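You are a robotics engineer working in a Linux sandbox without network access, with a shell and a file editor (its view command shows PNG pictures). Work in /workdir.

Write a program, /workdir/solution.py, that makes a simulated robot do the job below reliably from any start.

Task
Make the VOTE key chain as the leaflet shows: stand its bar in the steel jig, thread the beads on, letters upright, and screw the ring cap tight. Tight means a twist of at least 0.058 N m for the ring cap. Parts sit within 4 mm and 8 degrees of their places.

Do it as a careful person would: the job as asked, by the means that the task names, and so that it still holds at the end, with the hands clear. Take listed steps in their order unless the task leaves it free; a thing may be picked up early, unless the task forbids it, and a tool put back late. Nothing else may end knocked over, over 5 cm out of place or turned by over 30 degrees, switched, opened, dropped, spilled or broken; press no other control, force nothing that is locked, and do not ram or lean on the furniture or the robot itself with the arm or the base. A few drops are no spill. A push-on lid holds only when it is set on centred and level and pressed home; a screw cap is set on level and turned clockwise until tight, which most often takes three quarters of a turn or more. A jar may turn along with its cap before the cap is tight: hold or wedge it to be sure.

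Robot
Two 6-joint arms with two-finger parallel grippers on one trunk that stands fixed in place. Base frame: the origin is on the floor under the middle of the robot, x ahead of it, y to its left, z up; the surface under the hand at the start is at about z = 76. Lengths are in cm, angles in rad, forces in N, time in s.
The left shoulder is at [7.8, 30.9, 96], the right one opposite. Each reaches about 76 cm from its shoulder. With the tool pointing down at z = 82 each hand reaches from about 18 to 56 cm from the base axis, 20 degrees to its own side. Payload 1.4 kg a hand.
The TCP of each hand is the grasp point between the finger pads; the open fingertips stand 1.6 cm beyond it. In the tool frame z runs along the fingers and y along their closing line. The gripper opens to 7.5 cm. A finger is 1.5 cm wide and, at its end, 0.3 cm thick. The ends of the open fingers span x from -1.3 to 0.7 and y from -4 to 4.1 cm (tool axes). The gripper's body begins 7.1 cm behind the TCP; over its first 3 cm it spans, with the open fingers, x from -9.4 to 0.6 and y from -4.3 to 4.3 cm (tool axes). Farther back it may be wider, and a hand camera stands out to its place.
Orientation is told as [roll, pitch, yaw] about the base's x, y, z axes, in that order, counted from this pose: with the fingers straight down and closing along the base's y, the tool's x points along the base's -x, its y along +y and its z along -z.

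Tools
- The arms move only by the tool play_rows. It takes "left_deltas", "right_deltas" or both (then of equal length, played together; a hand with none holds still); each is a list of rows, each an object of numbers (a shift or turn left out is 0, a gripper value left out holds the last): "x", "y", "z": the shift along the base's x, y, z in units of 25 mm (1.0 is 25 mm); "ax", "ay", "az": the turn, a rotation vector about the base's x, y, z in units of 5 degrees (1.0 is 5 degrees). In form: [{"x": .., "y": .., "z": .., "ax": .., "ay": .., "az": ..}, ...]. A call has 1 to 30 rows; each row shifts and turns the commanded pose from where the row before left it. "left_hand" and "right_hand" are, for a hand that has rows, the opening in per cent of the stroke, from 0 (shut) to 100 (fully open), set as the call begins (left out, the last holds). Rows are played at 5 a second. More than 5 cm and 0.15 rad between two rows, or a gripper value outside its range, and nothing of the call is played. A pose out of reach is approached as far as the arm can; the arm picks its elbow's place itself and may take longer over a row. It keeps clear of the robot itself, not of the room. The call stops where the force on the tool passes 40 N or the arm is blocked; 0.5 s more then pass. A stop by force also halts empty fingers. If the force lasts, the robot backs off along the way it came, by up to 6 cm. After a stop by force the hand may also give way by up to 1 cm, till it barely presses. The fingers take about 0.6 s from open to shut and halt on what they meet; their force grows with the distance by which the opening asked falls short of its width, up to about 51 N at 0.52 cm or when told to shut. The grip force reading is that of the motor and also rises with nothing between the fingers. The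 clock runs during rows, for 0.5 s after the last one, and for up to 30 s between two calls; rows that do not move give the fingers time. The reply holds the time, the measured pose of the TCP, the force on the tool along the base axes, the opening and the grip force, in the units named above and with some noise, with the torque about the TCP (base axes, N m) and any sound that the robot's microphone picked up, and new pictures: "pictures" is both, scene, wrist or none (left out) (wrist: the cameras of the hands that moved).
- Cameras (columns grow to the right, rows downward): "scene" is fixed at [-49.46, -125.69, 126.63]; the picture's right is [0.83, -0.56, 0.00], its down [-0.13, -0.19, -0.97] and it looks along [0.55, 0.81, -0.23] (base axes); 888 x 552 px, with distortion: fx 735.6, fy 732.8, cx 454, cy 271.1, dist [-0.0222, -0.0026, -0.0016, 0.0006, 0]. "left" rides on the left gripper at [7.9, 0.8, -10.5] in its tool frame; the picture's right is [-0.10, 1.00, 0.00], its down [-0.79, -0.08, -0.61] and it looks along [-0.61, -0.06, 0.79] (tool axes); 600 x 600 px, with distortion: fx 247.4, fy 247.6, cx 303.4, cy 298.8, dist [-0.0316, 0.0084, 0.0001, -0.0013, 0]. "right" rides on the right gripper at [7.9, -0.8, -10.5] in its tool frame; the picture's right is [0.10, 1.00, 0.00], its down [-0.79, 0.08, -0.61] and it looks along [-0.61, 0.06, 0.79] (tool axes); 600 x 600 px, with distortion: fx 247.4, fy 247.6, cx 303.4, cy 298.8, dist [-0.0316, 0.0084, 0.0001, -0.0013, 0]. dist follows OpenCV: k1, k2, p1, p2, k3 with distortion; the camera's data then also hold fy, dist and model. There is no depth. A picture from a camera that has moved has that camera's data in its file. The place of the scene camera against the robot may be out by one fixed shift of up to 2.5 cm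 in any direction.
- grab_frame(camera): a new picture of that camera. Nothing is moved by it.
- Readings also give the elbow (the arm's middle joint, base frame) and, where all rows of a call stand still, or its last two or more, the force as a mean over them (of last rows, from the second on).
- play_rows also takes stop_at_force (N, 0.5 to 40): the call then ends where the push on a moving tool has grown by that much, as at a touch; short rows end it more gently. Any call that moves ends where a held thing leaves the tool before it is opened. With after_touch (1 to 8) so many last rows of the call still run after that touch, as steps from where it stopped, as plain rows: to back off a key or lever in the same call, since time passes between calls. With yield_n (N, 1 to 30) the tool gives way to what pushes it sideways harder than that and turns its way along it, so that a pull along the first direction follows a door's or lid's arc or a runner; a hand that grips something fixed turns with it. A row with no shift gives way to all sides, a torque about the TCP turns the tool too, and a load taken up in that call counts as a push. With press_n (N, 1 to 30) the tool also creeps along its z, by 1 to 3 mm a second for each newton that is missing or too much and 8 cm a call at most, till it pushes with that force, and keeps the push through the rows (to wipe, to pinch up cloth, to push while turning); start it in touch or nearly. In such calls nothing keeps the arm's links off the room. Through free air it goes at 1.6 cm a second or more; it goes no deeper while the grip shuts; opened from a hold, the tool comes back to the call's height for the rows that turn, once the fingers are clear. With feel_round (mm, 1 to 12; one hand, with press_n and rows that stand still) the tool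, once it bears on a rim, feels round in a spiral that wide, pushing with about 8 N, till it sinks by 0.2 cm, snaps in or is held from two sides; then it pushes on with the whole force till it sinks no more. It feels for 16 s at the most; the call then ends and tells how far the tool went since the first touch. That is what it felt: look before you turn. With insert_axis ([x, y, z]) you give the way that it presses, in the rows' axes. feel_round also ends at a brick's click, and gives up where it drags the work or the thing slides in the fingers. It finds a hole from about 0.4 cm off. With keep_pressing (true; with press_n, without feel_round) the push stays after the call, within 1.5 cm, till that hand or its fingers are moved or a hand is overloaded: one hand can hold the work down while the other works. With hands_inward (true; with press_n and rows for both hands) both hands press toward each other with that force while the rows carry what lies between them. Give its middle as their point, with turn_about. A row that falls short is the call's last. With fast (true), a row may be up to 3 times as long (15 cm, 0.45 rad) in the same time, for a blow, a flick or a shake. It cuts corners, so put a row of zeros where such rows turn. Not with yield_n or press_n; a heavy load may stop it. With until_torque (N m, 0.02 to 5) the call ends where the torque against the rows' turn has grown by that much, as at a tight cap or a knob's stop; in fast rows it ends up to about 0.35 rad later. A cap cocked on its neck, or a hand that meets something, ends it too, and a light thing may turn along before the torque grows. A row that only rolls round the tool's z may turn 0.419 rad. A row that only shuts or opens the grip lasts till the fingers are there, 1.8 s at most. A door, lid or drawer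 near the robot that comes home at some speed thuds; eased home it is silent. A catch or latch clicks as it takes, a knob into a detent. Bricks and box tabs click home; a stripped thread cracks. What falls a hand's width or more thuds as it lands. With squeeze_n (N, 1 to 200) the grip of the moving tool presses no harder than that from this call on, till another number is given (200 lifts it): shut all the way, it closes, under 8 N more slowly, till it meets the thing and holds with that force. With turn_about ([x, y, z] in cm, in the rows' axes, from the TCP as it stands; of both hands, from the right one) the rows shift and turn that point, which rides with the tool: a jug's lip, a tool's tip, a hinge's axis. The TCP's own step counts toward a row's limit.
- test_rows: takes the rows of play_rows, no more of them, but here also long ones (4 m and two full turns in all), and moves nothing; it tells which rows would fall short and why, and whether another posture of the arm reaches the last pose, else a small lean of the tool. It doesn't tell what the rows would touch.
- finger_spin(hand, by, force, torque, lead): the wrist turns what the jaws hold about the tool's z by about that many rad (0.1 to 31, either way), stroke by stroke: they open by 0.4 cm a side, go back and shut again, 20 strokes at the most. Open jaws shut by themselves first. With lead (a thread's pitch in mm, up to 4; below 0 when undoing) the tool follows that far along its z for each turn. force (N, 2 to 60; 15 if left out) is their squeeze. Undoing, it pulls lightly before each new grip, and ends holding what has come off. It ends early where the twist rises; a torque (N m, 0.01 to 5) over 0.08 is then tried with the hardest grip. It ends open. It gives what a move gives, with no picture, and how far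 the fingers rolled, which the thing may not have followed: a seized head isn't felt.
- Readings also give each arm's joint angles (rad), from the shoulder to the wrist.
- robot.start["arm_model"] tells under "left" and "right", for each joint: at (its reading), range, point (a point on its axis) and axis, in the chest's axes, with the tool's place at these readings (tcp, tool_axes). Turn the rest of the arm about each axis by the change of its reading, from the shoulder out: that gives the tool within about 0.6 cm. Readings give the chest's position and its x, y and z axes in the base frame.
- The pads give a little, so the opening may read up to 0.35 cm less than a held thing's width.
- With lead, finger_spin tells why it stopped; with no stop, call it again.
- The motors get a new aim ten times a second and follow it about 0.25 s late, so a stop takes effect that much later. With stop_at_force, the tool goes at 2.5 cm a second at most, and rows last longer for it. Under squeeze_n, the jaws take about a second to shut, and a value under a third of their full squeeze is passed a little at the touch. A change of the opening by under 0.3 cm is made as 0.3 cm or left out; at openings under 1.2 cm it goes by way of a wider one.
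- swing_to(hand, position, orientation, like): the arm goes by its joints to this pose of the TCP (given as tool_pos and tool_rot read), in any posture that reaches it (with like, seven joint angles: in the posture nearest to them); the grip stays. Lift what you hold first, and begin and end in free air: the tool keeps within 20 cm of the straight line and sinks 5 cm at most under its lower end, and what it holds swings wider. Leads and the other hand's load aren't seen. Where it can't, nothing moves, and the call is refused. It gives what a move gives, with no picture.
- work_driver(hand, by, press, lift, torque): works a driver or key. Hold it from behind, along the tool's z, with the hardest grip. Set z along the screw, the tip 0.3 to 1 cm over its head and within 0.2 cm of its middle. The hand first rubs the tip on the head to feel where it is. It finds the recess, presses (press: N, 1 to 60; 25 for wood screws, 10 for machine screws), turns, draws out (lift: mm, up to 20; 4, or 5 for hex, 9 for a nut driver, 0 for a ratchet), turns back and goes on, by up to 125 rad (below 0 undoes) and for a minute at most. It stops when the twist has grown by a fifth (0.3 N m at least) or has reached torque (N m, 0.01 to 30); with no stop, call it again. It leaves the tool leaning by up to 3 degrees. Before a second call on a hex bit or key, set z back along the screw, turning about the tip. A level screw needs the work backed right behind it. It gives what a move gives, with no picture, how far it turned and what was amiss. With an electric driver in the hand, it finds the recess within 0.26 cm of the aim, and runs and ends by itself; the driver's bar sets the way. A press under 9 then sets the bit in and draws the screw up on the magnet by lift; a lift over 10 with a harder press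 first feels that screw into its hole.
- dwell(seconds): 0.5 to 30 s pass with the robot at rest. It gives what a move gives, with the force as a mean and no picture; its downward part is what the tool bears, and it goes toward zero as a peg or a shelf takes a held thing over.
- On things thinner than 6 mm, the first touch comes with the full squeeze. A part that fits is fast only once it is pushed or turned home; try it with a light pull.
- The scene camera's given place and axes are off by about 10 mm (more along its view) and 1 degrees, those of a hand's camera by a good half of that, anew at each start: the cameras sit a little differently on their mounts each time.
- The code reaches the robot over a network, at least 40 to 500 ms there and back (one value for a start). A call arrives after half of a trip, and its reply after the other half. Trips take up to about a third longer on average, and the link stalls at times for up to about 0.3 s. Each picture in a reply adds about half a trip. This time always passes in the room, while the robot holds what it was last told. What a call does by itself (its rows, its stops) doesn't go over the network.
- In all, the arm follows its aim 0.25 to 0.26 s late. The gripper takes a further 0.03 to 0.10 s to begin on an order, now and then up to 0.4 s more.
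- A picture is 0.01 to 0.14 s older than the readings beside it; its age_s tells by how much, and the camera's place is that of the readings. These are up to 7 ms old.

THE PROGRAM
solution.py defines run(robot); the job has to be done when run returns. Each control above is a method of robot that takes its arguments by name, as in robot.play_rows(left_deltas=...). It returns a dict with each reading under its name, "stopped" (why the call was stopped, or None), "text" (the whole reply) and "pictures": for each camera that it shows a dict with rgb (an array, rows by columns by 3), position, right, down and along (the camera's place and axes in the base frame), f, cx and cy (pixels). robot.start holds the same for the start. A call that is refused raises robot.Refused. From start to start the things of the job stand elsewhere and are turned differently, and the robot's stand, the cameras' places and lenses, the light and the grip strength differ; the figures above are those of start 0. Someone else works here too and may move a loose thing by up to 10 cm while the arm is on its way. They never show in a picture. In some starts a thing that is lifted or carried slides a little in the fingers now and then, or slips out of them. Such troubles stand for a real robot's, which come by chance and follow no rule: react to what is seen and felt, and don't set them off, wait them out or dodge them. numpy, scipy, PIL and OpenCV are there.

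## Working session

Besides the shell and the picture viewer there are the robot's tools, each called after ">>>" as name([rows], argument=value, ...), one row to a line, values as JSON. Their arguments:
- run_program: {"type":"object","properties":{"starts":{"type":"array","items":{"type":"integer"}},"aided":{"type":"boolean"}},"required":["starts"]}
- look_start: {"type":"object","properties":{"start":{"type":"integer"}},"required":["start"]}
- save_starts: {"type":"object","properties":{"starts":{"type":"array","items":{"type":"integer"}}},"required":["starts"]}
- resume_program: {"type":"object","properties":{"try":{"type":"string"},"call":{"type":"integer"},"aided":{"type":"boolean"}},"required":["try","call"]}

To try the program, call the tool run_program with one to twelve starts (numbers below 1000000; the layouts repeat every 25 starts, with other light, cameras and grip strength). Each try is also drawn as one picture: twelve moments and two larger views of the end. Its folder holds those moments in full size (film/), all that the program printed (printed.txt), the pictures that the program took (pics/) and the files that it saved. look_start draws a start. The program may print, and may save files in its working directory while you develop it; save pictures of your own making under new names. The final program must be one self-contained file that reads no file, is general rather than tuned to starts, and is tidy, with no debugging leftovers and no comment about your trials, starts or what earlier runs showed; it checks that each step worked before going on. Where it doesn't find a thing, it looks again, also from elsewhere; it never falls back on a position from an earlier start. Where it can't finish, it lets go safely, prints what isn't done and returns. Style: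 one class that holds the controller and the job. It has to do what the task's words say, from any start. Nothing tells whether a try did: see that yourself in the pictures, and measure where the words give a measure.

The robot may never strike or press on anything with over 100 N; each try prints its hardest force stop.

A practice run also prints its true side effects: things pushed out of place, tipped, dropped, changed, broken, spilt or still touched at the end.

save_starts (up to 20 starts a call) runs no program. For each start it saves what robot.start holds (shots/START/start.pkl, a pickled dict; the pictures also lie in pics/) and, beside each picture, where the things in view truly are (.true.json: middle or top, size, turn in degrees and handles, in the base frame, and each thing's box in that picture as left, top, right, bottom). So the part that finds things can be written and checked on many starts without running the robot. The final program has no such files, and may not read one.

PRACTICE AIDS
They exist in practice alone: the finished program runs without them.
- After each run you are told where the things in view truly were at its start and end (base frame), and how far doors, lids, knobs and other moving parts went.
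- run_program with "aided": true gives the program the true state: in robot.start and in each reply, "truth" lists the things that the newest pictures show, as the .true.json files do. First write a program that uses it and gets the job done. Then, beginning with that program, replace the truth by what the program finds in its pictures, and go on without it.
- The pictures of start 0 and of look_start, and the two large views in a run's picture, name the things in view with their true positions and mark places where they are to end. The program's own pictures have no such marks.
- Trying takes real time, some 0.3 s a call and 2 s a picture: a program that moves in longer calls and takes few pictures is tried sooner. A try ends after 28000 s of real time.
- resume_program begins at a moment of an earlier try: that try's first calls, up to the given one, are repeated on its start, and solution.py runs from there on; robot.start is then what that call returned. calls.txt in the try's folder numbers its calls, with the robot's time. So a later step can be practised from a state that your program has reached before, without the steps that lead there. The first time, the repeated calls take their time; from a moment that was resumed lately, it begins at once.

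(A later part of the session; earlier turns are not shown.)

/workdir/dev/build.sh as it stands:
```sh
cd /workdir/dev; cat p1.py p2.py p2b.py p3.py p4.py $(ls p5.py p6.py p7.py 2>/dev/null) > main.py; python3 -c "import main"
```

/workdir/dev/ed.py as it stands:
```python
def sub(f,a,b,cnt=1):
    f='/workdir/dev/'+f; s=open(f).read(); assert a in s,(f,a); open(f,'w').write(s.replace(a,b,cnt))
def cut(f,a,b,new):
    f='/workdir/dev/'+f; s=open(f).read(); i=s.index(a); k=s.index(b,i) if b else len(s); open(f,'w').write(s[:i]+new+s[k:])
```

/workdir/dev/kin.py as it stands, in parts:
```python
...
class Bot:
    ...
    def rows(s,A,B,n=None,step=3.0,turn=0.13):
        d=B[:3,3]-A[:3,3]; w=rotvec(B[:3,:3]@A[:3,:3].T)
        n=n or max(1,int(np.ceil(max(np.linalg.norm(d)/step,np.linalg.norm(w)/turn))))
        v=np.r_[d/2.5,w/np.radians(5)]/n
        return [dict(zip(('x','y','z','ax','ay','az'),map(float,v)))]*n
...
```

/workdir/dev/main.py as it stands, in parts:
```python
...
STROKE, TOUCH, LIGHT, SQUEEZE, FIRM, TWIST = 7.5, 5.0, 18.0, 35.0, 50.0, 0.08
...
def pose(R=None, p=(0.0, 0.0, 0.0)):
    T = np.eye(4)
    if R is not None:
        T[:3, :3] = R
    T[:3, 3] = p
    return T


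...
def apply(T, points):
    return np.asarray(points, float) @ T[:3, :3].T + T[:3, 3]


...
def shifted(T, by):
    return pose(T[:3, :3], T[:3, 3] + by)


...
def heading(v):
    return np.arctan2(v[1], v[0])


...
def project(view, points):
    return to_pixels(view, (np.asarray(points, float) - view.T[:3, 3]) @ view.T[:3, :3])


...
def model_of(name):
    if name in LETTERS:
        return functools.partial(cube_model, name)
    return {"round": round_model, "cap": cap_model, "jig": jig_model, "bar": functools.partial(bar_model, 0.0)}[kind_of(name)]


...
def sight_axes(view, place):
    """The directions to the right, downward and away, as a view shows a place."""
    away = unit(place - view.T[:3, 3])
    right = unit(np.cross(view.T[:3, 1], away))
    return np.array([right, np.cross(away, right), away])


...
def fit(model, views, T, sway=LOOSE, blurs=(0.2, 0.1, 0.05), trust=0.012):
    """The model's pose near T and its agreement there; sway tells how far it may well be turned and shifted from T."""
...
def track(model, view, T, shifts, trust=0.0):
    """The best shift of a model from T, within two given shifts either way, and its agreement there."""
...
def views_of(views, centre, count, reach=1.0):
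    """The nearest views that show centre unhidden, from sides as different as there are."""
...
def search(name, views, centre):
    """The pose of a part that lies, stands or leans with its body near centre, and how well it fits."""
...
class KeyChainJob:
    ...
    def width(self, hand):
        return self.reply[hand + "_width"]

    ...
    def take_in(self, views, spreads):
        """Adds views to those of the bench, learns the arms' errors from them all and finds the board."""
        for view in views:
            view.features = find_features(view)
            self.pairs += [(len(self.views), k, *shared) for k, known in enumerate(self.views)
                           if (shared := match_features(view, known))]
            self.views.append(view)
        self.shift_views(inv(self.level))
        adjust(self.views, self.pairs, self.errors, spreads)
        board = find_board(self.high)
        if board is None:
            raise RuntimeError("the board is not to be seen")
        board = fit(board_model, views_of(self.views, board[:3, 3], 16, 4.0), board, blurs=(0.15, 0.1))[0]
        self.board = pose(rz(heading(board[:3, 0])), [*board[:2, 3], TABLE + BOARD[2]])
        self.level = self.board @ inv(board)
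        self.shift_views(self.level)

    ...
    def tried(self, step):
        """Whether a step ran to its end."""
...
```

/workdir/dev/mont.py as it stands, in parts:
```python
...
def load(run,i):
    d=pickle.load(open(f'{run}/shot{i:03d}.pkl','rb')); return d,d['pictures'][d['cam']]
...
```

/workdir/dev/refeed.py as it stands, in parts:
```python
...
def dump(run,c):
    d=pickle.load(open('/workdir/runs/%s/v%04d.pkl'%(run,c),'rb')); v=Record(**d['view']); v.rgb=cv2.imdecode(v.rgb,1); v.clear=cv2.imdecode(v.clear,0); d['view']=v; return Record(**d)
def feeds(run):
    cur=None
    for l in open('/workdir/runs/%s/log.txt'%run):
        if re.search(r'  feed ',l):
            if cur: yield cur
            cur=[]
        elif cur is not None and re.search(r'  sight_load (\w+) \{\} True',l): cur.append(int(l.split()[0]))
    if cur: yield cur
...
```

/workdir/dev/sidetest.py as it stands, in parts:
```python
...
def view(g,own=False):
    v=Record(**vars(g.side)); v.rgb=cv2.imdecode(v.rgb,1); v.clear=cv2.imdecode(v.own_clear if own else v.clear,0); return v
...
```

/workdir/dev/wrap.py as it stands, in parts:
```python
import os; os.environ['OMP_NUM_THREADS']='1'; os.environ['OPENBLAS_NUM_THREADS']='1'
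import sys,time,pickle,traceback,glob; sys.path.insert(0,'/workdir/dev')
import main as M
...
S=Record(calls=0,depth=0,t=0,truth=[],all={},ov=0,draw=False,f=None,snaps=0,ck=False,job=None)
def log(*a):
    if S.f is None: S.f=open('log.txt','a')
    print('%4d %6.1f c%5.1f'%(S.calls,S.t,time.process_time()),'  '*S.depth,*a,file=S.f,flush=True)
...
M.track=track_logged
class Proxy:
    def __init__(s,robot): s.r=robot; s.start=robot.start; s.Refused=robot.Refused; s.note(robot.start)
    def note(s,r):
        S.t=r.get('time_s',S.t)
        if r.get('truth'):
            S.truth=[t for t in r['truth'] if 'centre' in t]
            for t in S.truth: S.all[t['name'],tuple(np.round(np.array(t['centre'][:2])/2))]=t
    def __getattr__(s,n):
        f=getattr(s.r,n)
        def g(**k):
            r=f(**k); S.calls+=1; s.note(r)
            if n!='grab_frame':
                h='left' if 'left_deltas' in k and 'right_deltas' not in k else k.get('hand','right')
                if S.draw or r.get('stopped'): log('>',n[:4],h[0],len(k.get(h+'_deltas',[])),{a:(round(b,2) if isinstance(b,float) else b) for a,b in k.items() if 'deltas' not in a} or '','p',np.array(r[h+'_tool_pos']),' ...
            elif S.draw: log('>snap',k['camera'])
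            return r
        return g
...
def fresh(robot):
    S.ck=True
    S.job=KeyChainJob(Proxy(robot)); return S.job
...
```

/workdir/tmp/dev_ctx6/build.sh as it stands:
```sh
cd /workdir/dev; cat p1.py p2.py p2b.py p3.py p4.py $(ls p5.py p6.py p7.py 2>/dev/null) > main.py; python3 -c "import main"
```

>>> run_program(starts=[25,26,27,33,44,45], aided=true)

```text
start 25: the program ran to its end; ended at 969 s after 402 calls; force stops 0; side effects: none; picture: runs/034_start25/film.png
truly, at the start (base frame, cm): beading jig middle [38.4, -24.1, 77.1], turned 35.0 degrees; key chain bar middle [43.6, -8.8, 83.2], turned -90.0 degrees; round bead middle [34.6, 6.6, 76.7], turned 167.0 degrees; gold e bead middle [39.9, 14.9, 76.8], turned -82.0 degrees; red t bead middle [38.4, 10.8, 77.6], turned -85.0 degrees; silver o bead middle [44.8, 7.3, 77.6], turned -11.0 degrees; blue v bead middle [38.4, 4.4, 77.6], turned -96.0 degrees; round bead middle [34.6, -4.6, 76.7], turned 80.0 degrees; ring cap middle [47.3, -7.9, 76.6], turned -14.0 degrees; key chain leaflet middle [56.0, -10.0, 90.5], turned -90.0 degrees; stir stick middle [43.4, 53.2, 76.1], turned -94.0 degrees; stir stick middle [46.6, 54.0, 76.1], turned -89.0 degrees; bead board middle [41.0, 1.0, 77.0], turned -90.0 degrees; stir stick middle [49.8, 53.2, 76.1], turned -92.0 degrees; stir stick middle [53.0, 54.0, 76.1], turned -87.0 degrees; mixing cup middle [65.0, 45.0, 80.3], turned -90.0 degrees
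truly, at the end (base frame, cm): beading jig middle [38.4, -24.1, 77.1], turned 35.0 degrees; key chain bar middle [38.4, -24.1, 83.2], turned -57.0 degrees; round bead middle [38.5, -24.0, 88.1], turned -156.0 degrees; gold e bead middle [38.4, -24.1, 81.4], turned -147.0 degrees; red t bead middle [38.4, -24.1, 83.1], turned -56.0 degrees; silver o bead middle [38.4, -24.1, 84.8], turned -55.0 degrees; blue v bead middle [38.5, -24.0, 86.5], turned -57.0 degrees; round bead middle [38.4, -24.0, 79.9], turned 112.0 degrees; ring cap middle [38.4, -24.1, 90.9], turned -98.0 degrees; coaster mould middle [65.0, -48.5, 76.8], turned -90.0 degrees; key chain leaflet middle [56.0, -10.0, 90.5], turned -90.0 degrees; silver key clip middle [40.5, -81.1, 76.2], turned -90.0 degrees
truly, parts that move: kitchen scale tare button slides from 0 (shut) to 2 (open) mm: -0 at the start, -0 to -0 on the way, -0 at the end; letter mould left edge turns from 0 (shut) to 80 (open) degrees: 0 at the start, 0 to 0 on the way, 0 at the end; charm mould right edge turns from 0 (shut) to 80 (open) degrees: -0 at the start, -0 to -0 on the way, -0 at the end; letter mould right edge turns from 0 (shut) to 80 (open) degrees: 0 at the start, 0 to 0 on the way, 0 at the end
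mounted 8 tight True
calls 402 t 969 cpu 216

start 26: the program ran to its end; ended at 1188 s after 546 calls; force stops 0; side effects: none; picture: runs/034_start26/film.png
truly, at the start (base frame, cm): beading jig middle [44.3, -6.7, 77.1], turned -171.0 degrees; key chain bar middle [48.6, 1.2, 83.2], turned -90.0 degrees; round bead middle [45.4, 0.8, 77.5], turned -91.0 degrees; gold e bead middle [50.5, 5.5, 77.6], turned -29.0 degrees; red t bead middle [43.4, 20.8, 77.6], turned -85.0 degrees; silver o bead middle [48.6, 20.8, 77.6], turned -76.0 degrees; blue v bead middle [43.8, 11.4, 77.6], turned -171.0 degrees; round bead middle [46.5, 7.8, 77.5], turned 144.0 degrees; ring cap middle [39.5, 13.2, 76.7], turned 147.0 degrees; bead board middle [46.0, 11.0, 77.0], turned -90.0 degrees; key chain leaflet middle [60.6, -0.8, 90.5], turned -89.0 degrees
truly, at the end (base frame, cm): beading jig middle [44.3, -6.7, 77.1], turned -171.0 degrees; key chain bar middle [44.3, -6.7, 83.2], turned -80.0 degrees; round bead middle [44.3, -6.8, 88.1], turned -52.0 degrees; gold e bead middle [44.3, -6.7, 81.4], turned 8.0 degrees; red t bead middle [44.3, -6.8, 83.1], turned 12.0 degrees; silver o bead middle [44.3, -6.8, 84.8], turned 13.0 degrees; blue v bead middle [44.3, -6.8, 86.5], turned -78.0 degrees; round bead middle [44.3, -6.7, 79.9], turned 155.0 degrees; ring cap middle [44.3, -6.7, 90.9], turned -84.0 degrees; stir stick middle [48.4, 63.2, 76.1], turned -94.0 degrees; stir stick middle [51.6, 64.0, 76.1], turned -89.0 degrees; silver key clip middle [45.5, -71.1, 76.2], turned -90.0 degrees; stir stick middle [54.8, 63.2, 76.1], turned -92.0 degrees; stir stick middle [58.0, 64.0, 76.1], turned -87.0 degrees; brass key clip middle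 [44.5, -75.6, 76.2], turned -90.0 degrees; bead board middle [46.0, 11.0, 77.0], turned -90.0 degrees
truly, parts that move: kitchen scale tare button slides from 0 (shut) to 2 (open) mm: -0 at the start, -0 to -0 on the way, -0 at the end; charm mould right edge turns from 0 (shut) to 80 (open) degrees: -0 at the start, -0 to -0 on the way, -0 at the end; letter mould left edge turns from 0 (shut) to 80 (open) degrees: 0 at the start, 0 to 0 on the way, 0 at the end; letter mould right edge turns from 0 (shut) to 80 (open) degrees: 0 at the start, 0 to 0 on the way, 0 at the end
mounted 8 tight True
calls 546 t 1188 cpu 227

start 27: the program ran to its end; ended at 1144 s after 577 calls; force stops 0; side effects: none; picture: runs/034_start27/film.png
truly, at the start (base frame, cm): beading jig middle [48.2, -18.1, 77.1], turned -167.0 degrees; key chain bar middle [53.6, -8.8, 83.2], turned -90.0 degrees; round bead middle [56.9, -8.7, 76.7], turned -166.0 degrees; gold e bead middle [50.9, -1.2, 77.6], turned 47.0 degrees; red t bead middle [44.5, 8.9, 76.8], turned 103.0 degrees; silver o bead middle [53.6, 10.8, 77.6], turned -76.0 degrees; blue v bead middle [44.6, 3.8, 76.8], turned -70.0 degrees; round bead middle [53.5, -5.3, 77.5], turned 105.0 degrees; ring cap middle [48.8, -11.4, 77.1], turned -51.0 degrees; stir stick middle [53.4, 53.2, 76.1], turned -94.0 degrees; bead board middle [51.0, 1.0, 77.0], turned -90.0 degrees; key chain leaflet middle [66.0, -10.0, 90.5], turned -90.0 degrees; stir stick middle [56.6, 54.0, 76.1], turned -89.0 degrees; stir stick middle [59.8, 53.2, 76.1], turned -92.0 degrees; stir stick middle [63.0, 54.0, 76.1], turned -87.0 degrees
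truly, at the end (base frame, cm): beading jig middle [48.2, -18.1, 77.1], turned -167.0 degrees; key chain bar middle [48.2, -18.1, 83.2], turned -79.0 degrees; round bead middle [48.2, -18.1, 88.1], turned -139.0 degrees; gold e bead middle [48.2, -18.1, 81.4], turned 14.0 degrees; red t bead middle [48.3, -18.1, 83.1], turned 13.0 degrees; silver o bead middle [48.3, -18.1, 84.8], turned -77.0 degrees; blue v bead middle [48.3, -18.1, 86.5], turned -77.0 degrees; round bead middle [48.2, -18.1, 79.9], turned 38.0 degrees; ring cap middle [48.2, -18.1, 90.9], turned -58.0 degrees; stir stick middle [53.4, 53.2, 76.1], turned -94.0 degrees; stir stick middle [56.6, 54.0, 76.1], turned -89.0 degrees; stir stick middle [59.8, 53.2, 76.1], turned -92.0 degrees; stir stick middle [63.0, 54.0, 76.1], turned -87.0 degrees
truly, parts that move: kitchen scale tare button slides from 0 (shut) to 2 (open) mm: -0 at the start, -0 to -0 on the way, -0 at the end; charm mould right edge turns from 0 (shut) to 80 (open) degrees: -0 at the start, -0 to -0 on the way, -0 at the end; letter mould left edge turns from 0 (shut) to 80 (open) degrees: 0 at the start, 0 to 0 on the way, 0 at the end
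mounted 8 tight True
calls 577 t 1144 cpu 499

start 33: the program ran to its end; ended at 1616 s after 720 calls; force stops 0; side effects: none; picture: runs/034_start33/film.png
truly, at the start (base frame, cm): beading jig middle [45.4, -7.4, 77.1], turned 2.0 degrees; key chain bar middle [48.6, 1.2, 83.2], turned -90.0 degrees; round bead middle [37.4, 18.3, 76.8], turned 131.0 degrees; gold e bead middle [46.1, 6.0, 77.6], turned 170.0 degrees; red t bead middle [49.8, 24.8, 76.8], turned 66.0 degrees; silver o bead middle [53.7, 19.4, 76.8], turned -92.0 degrees; blue v bead middle [40.1, 14.7, 77.3], turned 144.0 degrees; round bead middle [37.0, 8.0, 76.7], turned -140.0 degrees; ring cap middle [47.9, 16.0, 77.3], turned -59.0 degrees; bead board middle [46.0, 11.0, 77.0], turned -90.0 degrees; key chain leaflet middle [60.1, -7.0, 90.5], turned -91.0 degrees; kitchen scale tare button middle [65.9, 31.5, 77.9], slid to -0.0 (shut 0.0, open 0.2)
truly, at the end (base frame, cm): beading jig middle [45.4, -7.4, 77.1], turned 2.0 degrees; key chain bar middle [45.4, -7.4, 83.2], turned -90.0 degrees; round bead middle [45.4, -7.4, 88.1], turned -47.0 degrees; gold e bead middle [45.4, -7.5, 81.4], turned -90.0 degrees; red t bead middle [45.4, -7.4, 83.1], turned 91.0 degrees; silver o bead middle [45.4, -7.4, 84.8], turned -180.0 degrees; blue v bead middle [45.4, -7.4, 86.5], turned 178.0 degrees; round bead middle [45.4, -7.4, 79.9], turned -32.0 degrees; ring cap middle [45.4, -7.4, 90.9], turned -58.0 degrees; silver key clip middle [45.5, -71.1, 76.2], turned -90.0 degrees; bead board middle [46.0, 11.1, 77.0], turned -90.0 degrees; brass key clip middle [44.5, -75.6, 76.2], turned -90.0 degrees; kitchen scale tare button middle [65.9, 31.5, 77.9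], slid to -0.0 (shut 0.0, open 0.2); art brush middle [64.5, -59.0, 76.5], turned -88.0 degrees; coaster mould middle [70.0, -38.5, 76.8], turned -90.0 degrees
truly, parts that move: kitchen scale tare button slides from 0 (shut) to 2 (open) mm: -0 at the start, -0 to -0 on the way, -0 at the end; letter mould left edge turns from 0 (shut) to 80 (open) degrees: 0 at the start, 0 to 0 on the way, 0 at the end; letter mould right edge turns from 0 (shut) to 80 (open) degrees: 0 at the start, 0 to 0 on the way, 0 at the end; charm mould left edge turns from 0 (shut) to 80 (open) degrees: 0 at the start, 0 to 0 on the way, 0 at the end
mounted 8 tight True
calls 720 t 1616 cpu 377

start 44: the program ran to its end; ended at 998 s after 442 calls; force stops 0; side effects: none; picture: runs/034_start44/film.png
truly, at the start (base frame, cm): beading jig middle [42.5, -15.0, 77.1], turned -90.0 degrees; key chain bar middle [43.6, -3.8, 83.2], turned -90.0 degrees; round bead middle [35.9, 19.9, 76.7], turned 126.0 degrees; gold e bead middle [43.6, 3.0, 77.6], turned -102.0 degrees; red t bead middle [34.6, 13.7, 76.8], turned -32.0 degrees; silver o bead middle [42.1, 19.5, 76.8], turned -90.0 degrees; blue v bead middle [38.4, 9.4, 77.6], turned -96.0 degrees; round bead middle [45.0, 10.8, 77.5], turned 75.0 degrees; ring cap middle [36.5, 3.4, 77.1], turned 90.0 degrees; key chain leaflet middle [55.1, -6.1, 90.5], turned -90.0 degrees; bead board middle [41.0, 6.0, 77.0], turned -90.0 degrees; kitchen scale tare button middle [60.9, 26.5, 77.9], slid to -0.0 (shut 0.0, open 0.2); letter mould left edge middle [69.3, 11.6, 76.5], turned to 0.0 degrees (shut 0.0, open 80.0); kitchen scale middle [69.5, 32.0, 76.9], turned -90.0 degrees; stir stick middle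 [43.4, 58.2, 76.1], turned -94.0 degrees
truly, at the end (base frame, cm): beading jig middle [42.5, -15.0, 77.1], turned -90.0 degrees; key chain bar middle [42.5, -15.0, 83.2], turned -91.0 degrees; round bead middle [42.5, -15.0, 88.1], turned 112.0 degrees; gold e bead middle [42.4, -15.0, 81.4], turned -89.0 degrees; red t bead middle [42.5, -15.0, 83.1], turned -1.0 degrees; silver o bead middle [42.5, -15.0, 84.8], turned -90.0 degrees; blue v bead middle [42.4, -15.0, 86.5], turned -92.0 degrees; round bead middle [42.5, -15.1, 79.9], turned 147.0 degrees; ring cap middle [42.5, -15.0, 90.9], turned -10.0 degrees; stir stick middle [43.4, 58.2, 76.1], turned -94.0 degrees; stir stick middle [46.6, 59.0, 76.1], turned -89.0 degrees; stir stick middle [49.8, 58.2, 76.1], turned -92.0 degrees; stir stick middle [53.0, 59.0, 76.1], turned -87.0 degrees; coaster mould middle [65.0, -43.5, 76.8], turned -90.0 degrees; silver key clip middle [40.5, -76.1, 76.2], turned -90.0 degrees; kitchen scale tare button middle [60.9, 26.5, 77.9], slid to -0.0 (shut 0.0, open 0.2)
truly, parts that move: kitchen scale tare button slides from 0 (shut) to 2 (open) mm: -0 at the start, -0 to -0 on the way, -0 at the end; letter mould left edge turns from 0 (shut) to 80 (open) degrees: 0 at the start, 0 to 0 on the way, 0 at the end; charm mould right edge turns from 0 (shut) to 80 (open) degrees: -0 at the start, -0 to -0 on the way, -0 at the end; charm mould left edge turns from 0 (shut) to 80 (open) degrees: 0 at the start, 0 to 0 on the way, 0 at the end
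mounted 8 tight True
calls 442 t 998 cpu 188

start 45: the program ran to its end; ended at 929 s after 442 calls; force stops 0; side effects: none; picture: runs/034_start45/film.png
truly, at the start (base frame, cm): beading jig middle [48.0, -23.3, 77.1], turned 52.0 degrees; key chain bar middle [48.6, -8.8, 83.2], turned -90.0 degrees; round bead middle [45.0, -6.9, 77.5], turned -97.0 degrees; gold e bead middle [52.5, 14.4, 76.8], turned 24.0 degrees; red t bead middle [40.6, 14.7, 76.8], turned -56.0 degrees; silver o bead middle [38.6, -6.0, 76.8], turned -106.0 degrees; blue v bead middle [39.7, 10.4, 76.8], turned -2.0 degrees; round bead middle [43.4, -2.0, 77.5], turned -90.0 degrees; ring cap middle [39.4, -0.4, 76.8], turned -74.0 degrees; bead board middle [46.0, 1.0, 77.0], turned -90.0 degrees; key chain leaflet middle [61.0, -10.0, 90.5], turned -90.0 degrees
truly, at the end (base frame, cm): beading jig middle [48.0, -23.3, 77.1], turned 52.0 degrees; key chain bar middle [48.0, -23.3, 83.2], turned -40.0 degrees; round bead middle [48.1, -23.2, 88.1], turned 7.0 degrees; gold e bead middle [48.0, -23.3, 81.4], turned 50.0 degrees; red t bead middle [48.0, -23.2, 83.1], turned -38.0 degrees; silver o bead middle [48.0, -23.3, 84.8], turned -39.0 degrees; blue v bead middle [48.1, -23.2, 86.5], turned 50.0 degrees; round bead middle [48.0, -23.3, 79.9], turned -81.0 degrees; ring cap middle [48.0, -23.3, 90.9], turned -13.0 degrees; key chain leaflet middle [61.0, -10.0, 90.5], turned -90.0 degrees; mixing cup middle [70.0, 45.0, 80.3], turned -90.0 degrees; coaster mould middle [70.0, -48.5, 76.8], turned -90.0 degrees
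truly, parts that move: kitchen scale tare button slides from 0 (shut) to 2 (open) mm: -0 at the start, -0 to -0 on the way, -0 at the end; charm mould right edge turns from 0 (shut) to 80 (open) degrees: -0 at the start, -0 to -0 on the way, -0 at the end; letter mould left edge turns from 0 (shut) to 80 (open) degrees: 0 at the start, 0 to 0 on the way, 0 at the end; letter mould right edge turns from 0 (shut) to 80 (open) degrees: 0 at the start, 0 to 0 on the way, 0 at the end
mounted 8 tight True
calls 442 t 929 cpu 195
```

```bash
cd /workdir; grep -a -h BOARD runs/034*/log.txt | cut -c20-200; for r in runs/03[234]_*; do echo -n "$r "; grep -a TRUTH $r/log.txt | tail -1 | grep -o -E '(E|T|O|V|cap)\[[^]]*\] y[-0-9.]+ t[0-9]+' | sed -E 's/\[[^]]*\] y[-0-9.]+//' | tr '\n' ' '; echo " picks $(grep -a -c ' pick ' $r/log.txt) sight $(grep -a -c ' sight_load' $r/log.txt) turn_cube $(grep -a -c '  turn_cube' $r/log.txt)"; done; grep -a -h -i -E "slip|left the|leaves|thud" runs/0[23]*/log.txt | cut -c1-260 | head -20
```

```text
     BOARD s=0.28 [ 0.1  -0.16  0.03 -0.01 -0.01 -0.01] [0.15 0.08 0.12 0.25 0.31 0.32 0.14 0.25 0.24 0.1  0.48 0.42 0.34 0.36 0.45 0.45]
     BOARD s=0.26 [ 0.02 -0.24  0.05  0.03  0.08 -0.06] [0.11 0.09 0.1  0.18 0.21 0.14 0.31 0.29 0.18 0.12 0.44 0.4  0.21 0.5  0.45 0.43]
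     BOARD s=0.30 [ 0.39 -0.05  0.19  0.02 -0.05 -0.01] [0.14 0.17 0.29 0.3  0.15 0.09 0.29 0.16 0.22 0.41 0.49 0.24 0.47 0.44 0.44 0.51]
     BOARD s=0.29 [ 0.19  0.18  0.11 -0.01 -0.05  0.01] [0.12 0.14 0.18 0.32 0.29 0.18 0.28 0.21 0.2  0.22 0.46 0.36 0.3  0.49 0.48 0.42]
     BOARD s=0.27 [ 0.09  0.15  0.08 -0.   -0.01 -0.01] [0.24 0.22 0.13 0.17 0.17 0.17 0.22 0.29 0.24 0.24 0.17 0.27 0.45 0.42 0.37 0.45]
     BOARD s=0.27 [ 0.03 -0.16  0.07  0.   -0.02 -0.01] [0.17 0.15 0.11 0.26 0.16 0.26 0.2  0.15 0.3  0.33 0.13 0.2  0.48 0.46 0.45 0.49]
runs/032_start11 E t0 T t0 O t0 V t0 cap t0  picks 9 sight 14 turn_cube 0
runs/032_start14 E t0 T t0 O t0 V t0 cap t0  picks 9 sight 15 turn_cube 0
runs/032_start4 E t0 T t0 O t0 V t0 cap t0  picks 8 sight 20 turn_cube 0
runs/032_start5 E t0 T t0 O t0 V t0 cap t0  picks 10 sight 13 turn_cube 0
runs/032_start7 E t0 T t0 O t0 V t0 cap t0  picks 9 sight 21 turn_cube 0
runs/032_start9 E t0 T t0 O t0 V t0 cap t0  picks 9 sight 14 turn_cube 0
runs/033_start13 E t0 T t0 O t180 V t0 cap t0  picks 10 sight 18 turn_cube 0
runs/033_start15 E t0 T t0 O t0 V t0 cap t0  picks 10 sight 33 turn_cube 0
runs/033_start17 E t0 T t0 O t0 V t0 cap t0  picks 10 sight 23 turn_cube 1
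runs/033_start22 E t0 T t0 O t180 V t0 cap t0  picks 10 sight 18 turn_cube 0
runs/033_start23 E t0 T t0 O t0 V t0 cap t0  picks 10 sight 15 turn_cube 2
runs/033_start24 E t0 T t0 O t0 V t0 cap t0  picks 10 sight 15 turn_cube 0
runs/034_start25 E t0 T t0 O t0 V t0 cap t0  picks 8 sight 11 turn_cube 0
runs/034_start26 E t0 T t0 O t0 V t0 cap t0  picks 9 sight 21 turn_cube 0
runs/034_start27 E t0 T t0 O t0 V t0 cap t0  picks 9 sight 17 turn_cube 2
runs/034_start33 E t0 T t0 O t180 V t0 cap t0  picks 12 sight 22 turn_cube 0
runs/034_start44 E t0 T t0 O t0 V t0 cap t0  picks 8 sight 17 turn_cube 1
runs/034_start45 E t0 T t0 O t180 V t0 cap t0  picks 8 sight 15 turn_cube 1
 349  845.6 c261.5          > play r 1 {'squeeze_n': 35.0, 'right_hand': 0.0} p [50.94  1.6  79.29] tr [-11  -3 -11] F [-0.4 -0.3  1.5] M [-0.01 -0.09  0.02] w 0.0 22.5 stopped in row 1 (right hand): the held thing left the tool; the commanded pose is now the 
 349  845.6 c261.5    !! RuntimeError('a move was cut short: stopped in row 1 (right hand): the held thing left the tool; the commanded pose is now the measured one') @ set_cap>fetch>pick>take_hold>grip>move
```

```bash
cd /workdir; cat > dev/olook.py <<'EOF'
# rectified front faces of the held O (own camera), averaged by true tilt
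from refeed import *
acc={0:[],180:[]}
for run in sorted(os.path.basename(r) for r in glob.glob('/workdir/runs/03[0234]_*')):
    for calls in feeds(run):
        for c in calls[:2]:
            try: d=dump(run,c+1)
            except Exception: continue
            h=d.view.hand; l=d.load[h]
            if l is None or l.name!='O': continue
            t=[x for x in d.truth if x['name']==NAMES['O']]
            if not t: continue
            T=d.tools[h]@l.T; T=shifted(T,M.track(model_of('O'),d.view,T,0.3*sight_axes(d.view,T[:3,3])[:2])[0])
            if T[2,2]<0: T=T@pose(rx(np.pi))
            e=apply(inv(T),d.view.T[:3,3]); R=rz(np.round(heading(e)/(np.pi/2))*np.pi/2); g=np.linspace(-1.2,1.2,240)
            P=np.stack(np.broadcast_arrays(CUBE,g[None,:],-g[:,None]),-1)@R.T
            im=cv2.remap(d.view.rgb,project(d.view,apply(T,P)).astype(np.float32),None,cv2.INTER_CUBIC).astype(np.float32)
            acc[180*((t[0].get('tilt') or 0)>90)].append(im/im[40:200,40:200].mean()*90)
print({k:len(v) for k,v in acc.items()})
ims=[cv2.resize(np.uint8(np.clip(np.mean(v,0),0,255)),None,fx=2,fy=2) for v in acc.values()]
for k,v in acc.items():
    p=np.mean(v,0).mean(2)[:,105:135].mean(1); a=p[55:100].argmin()+55; b=p[140:190].argmin()+140; print(k,a,b,(a+b)/2-119.5)
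cv2.imwrite('/workdir/tmp/a.jpg',np.hstack(ims)[:,:,::-1])
EOF
./py dev/olook.py
```

```text
{0: 35, 180: 8}
0 74 167 1.0
180 72 162 -2.5
```

View /workdir/tmp/a.jpg

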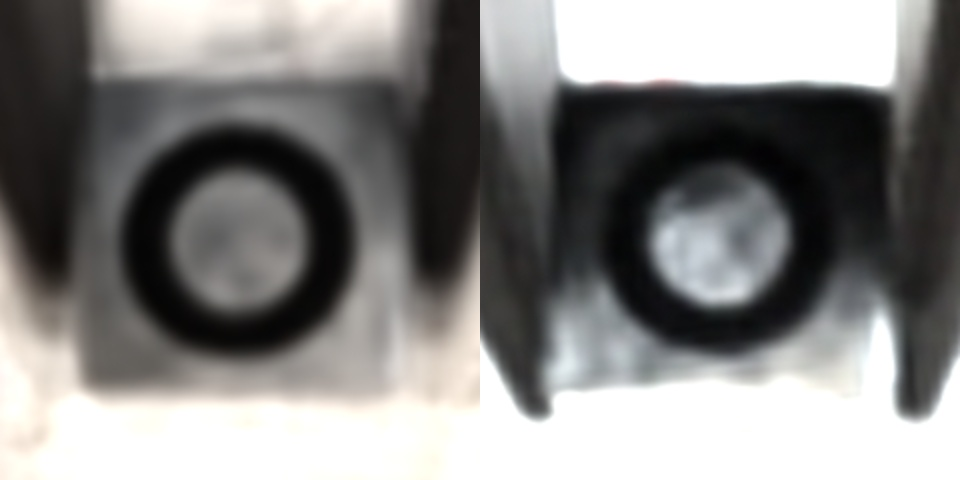

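```bash
cd /workdir; python3 - <<'EOF'
import re,glob
for r in sorted(glob.glob('runs/0[23][0-9]_*')):
    if r[5:8]<'028': continue
    L=open(r+'/log.txt',errors='replace').read().split('\n'); out=[]; first=True
    for i,l in enumerate(L):
        if re.search(r'  pick ',l): first=True
        if re.search(r'  see_load ',l):
            for m in L[i+1:i+4]:
                k=re.search(r'fit ov(\d+) (\S+).* s=([-.\d]+).*rda \[ *([-.\d]+) +([-.\d]+)',m)
                if k:
                    if abs(float(k[5]))>(2.5 if first else 1.2) or float(k[3])<0.22: out.append('%s%s@%s s%s d%s'%('F:' if first else '',k[2][:14],l.split()[0],k[3],k[5]))
                    break
            first=False
    print(r[5:],' | '.join(out))
EOF
```

```text
028_start1 round_model@290 s0.40 d-1.33
028_start19 round_model@444 s0.54 d1.33
028_start2 round_model@245 s0.29 d-3.04
028_start20 
029_start21 cube_model('E'@164 s0.60 d-1.65 | cube_model('T'@196 s0.58 d-2.35 | cap_model@523 s0.34 d-1.99
029_start3 cube_model('T'@171 s0.39 d-1.33
029_start6 cap_model@431 s0.41 d-1.33
029_start8 cube_model('O'@376 s0.48 d1.33 | F:cap_model@721 s0.10 d-2.83 | cap_model@725 s0.05 d-0.67
030_start0 cube_model('E'@138 s0.60 d-2.51
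030_start10 cube_model('T'@160 s0.46 d1.33
030_start12 cube_model('T'@183 s0.60 d-1.65
030_start13 
030_start16 round_model@106 s0.63 d-1.49 | cube_model('E'@144 s0.47 d-2. | cube_model('O'@199 s0.50 d-1.33
030_start18 Traceback (most recent call last):
  File "<stdin>", line 4, in <module>
FileNotFoundError: [Errno 2] No such file or directory: 'runs/031_start13/log.txt'
```

```bash
cd /workdir; cat > dev/slides.py <<'EOF'
import re,glob,sys
for r in sorted(sum((glob.glob('runs/%s_*/log.txt'%a) for a in sys.argv[1:]),[])):
    L=open(r,errors='replace').read().split('\n'); out=[]; first=True
    for i,l in enumerate(L):
        if re.search(r'  pick ',l): first=True
        if re.search(r'  see_load ',l):
            for m in L[i+1:i+4]:
                k=re.search(r'fit ov(\d+) (\S+).* s=([-.\d]+).*rda \[ *([-.\d]+) +([-.\d]+)',m)
                if k:
                    if abs(float(k[5]))>(2.5 if first else 1.7) or float(k[3])<0.25: out.append('%s%s@%s s%s d%s'%('F:' if first else '',k[2][:14],l.split()[0],k[3],k[5]))
                    break
            first=False
    print(r[5:-8],' | '.join(out))
EOF
python3 dev/slides.py 032 033 034; grep -a -h "truth [EVTO]\[" runs/03[234]*/log.txt | grep -a -o " t[0-9]* err.*tilt[0-9]*" | awk '{t=substr($1,2)+0; match($0,/tilt[0-9]+/); b=substr($0,RSTART+4,RLENGTH-4)+0; d=t-b; if(d<0)d=-d; if(d>90)d=180-d; if (d<0) d=-d; h[d]++} END{for(k in h) print k,h[k]}' | sort -n | tr '\n' ';'
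```

```text
032_start11 
032_start14 
032_start4 cube_model('O'@277 s0.62 d-2.67
032_start5 F:bar_model(0.0,@73 s0.40 d2.51
032_start7 
032_start9 
033_start13 F:round_model@97 s0.72 d-4.83 | round_model@293 s0.68 d-2.
033_start15 cube_model('V'@389 s0.64 d-2.48
033_start17 cube_model('T'@190 s0.65 d-2.99
033_start22 F:cube_model('O'@201 s0.36 d-2.67 | F:round_model@282 s0.60 d-2.67
033_start23 
033_start24 
034_start25 
034_start26 cube_model('V'@264 s0.60 d-2.
034_start27 F:cube_model('T'@185 s0.24 d-0.48
034_start33 cube_model('V'@366 s0.57 d-1.84
034_start44 
034_start45 
0 558;1 167;2 3;3 5;5 4;
```

```bash
cd /workdir/dev; python3 - <<'EOF'
import sys; sys.path.insert(0,'/workdir/dev')
from ed import *
sub('wrap.py',"""            r=f(**k); S.calls+=1; s.note(r)
""","""            r=drop(f,k) if n=='play_rows' and S.drops else f(**k); S.calls+=1; s.note(r)
""")
sub('wrap.py',"class Proxy:","""S.drops=[]; RNG=np.random.default_rng()
def drop(f,k):
    h='left' if 'left_deltas' in k else 'right'; l=S.job.load[h]; rows=k[h+'_deltas']
    if l is None or l.seated or l.name not in S.drops or len(k)>1 or len(rows)<4 or RNG.random()>0.4: return f(**k)
    S.drops.remove(l.name); n=int(RNG.integers(1,len(rows)))
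    f(**{h+'_deltas':rows[:n]}); f(**{h+'_deltas':[{}],h+'_hand':min(100,(S.job.width(h)+0.8)*100/STROKE)})
    r=dict(f(**{h+'_deltas':[{}]*3,h+'_hand':0.0})); r['stopped']='the held thing left the tool'; log('!! DROP',l.name,r[h+'_tool_pos']); print('DROP',l.name,r[h+'_tool_pos'])
    return r
class Proxy:""")
sub('p5.py',"""        board = fit(board_model, views_of(self.views, board[:3, 3], 16, 4.0), board, blurs=(0.15, 0.1))[0]
""","""        board, score = fit(board_model, views_of(self.views, board[:3, 3], 16, 4.0), board, blurs=(0.15, 0.1))
        if score < 0.15:
            raise RuntimeError("the board is no longer where it was")
""")
EOF
bash build.sh; cat > ../solution.py <<'EOF'
import sys; sys.path.insert(0,'/workdir/dev')
from wrap import *
@guarded
def run(robot):
    j=fresh(robot)
    S.drops={28:['bar','T'],31:['first round','cap'],35:['E','last round'],37:['bar','cap'],41:['O','first round'],46:['V','cap']}[int(os.getcwd().split('start')[-1])]
    for _ in range(6):
        if j.tried(j.work): break
        j.tried(j.recover)
    j.tried(j.stand_clear); print('mounted',len(j.mounted),'tight',j.tight)
EOF
grep -n "score < 0.15" main.py
```

```text
1396:        if score < 0.15:
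```

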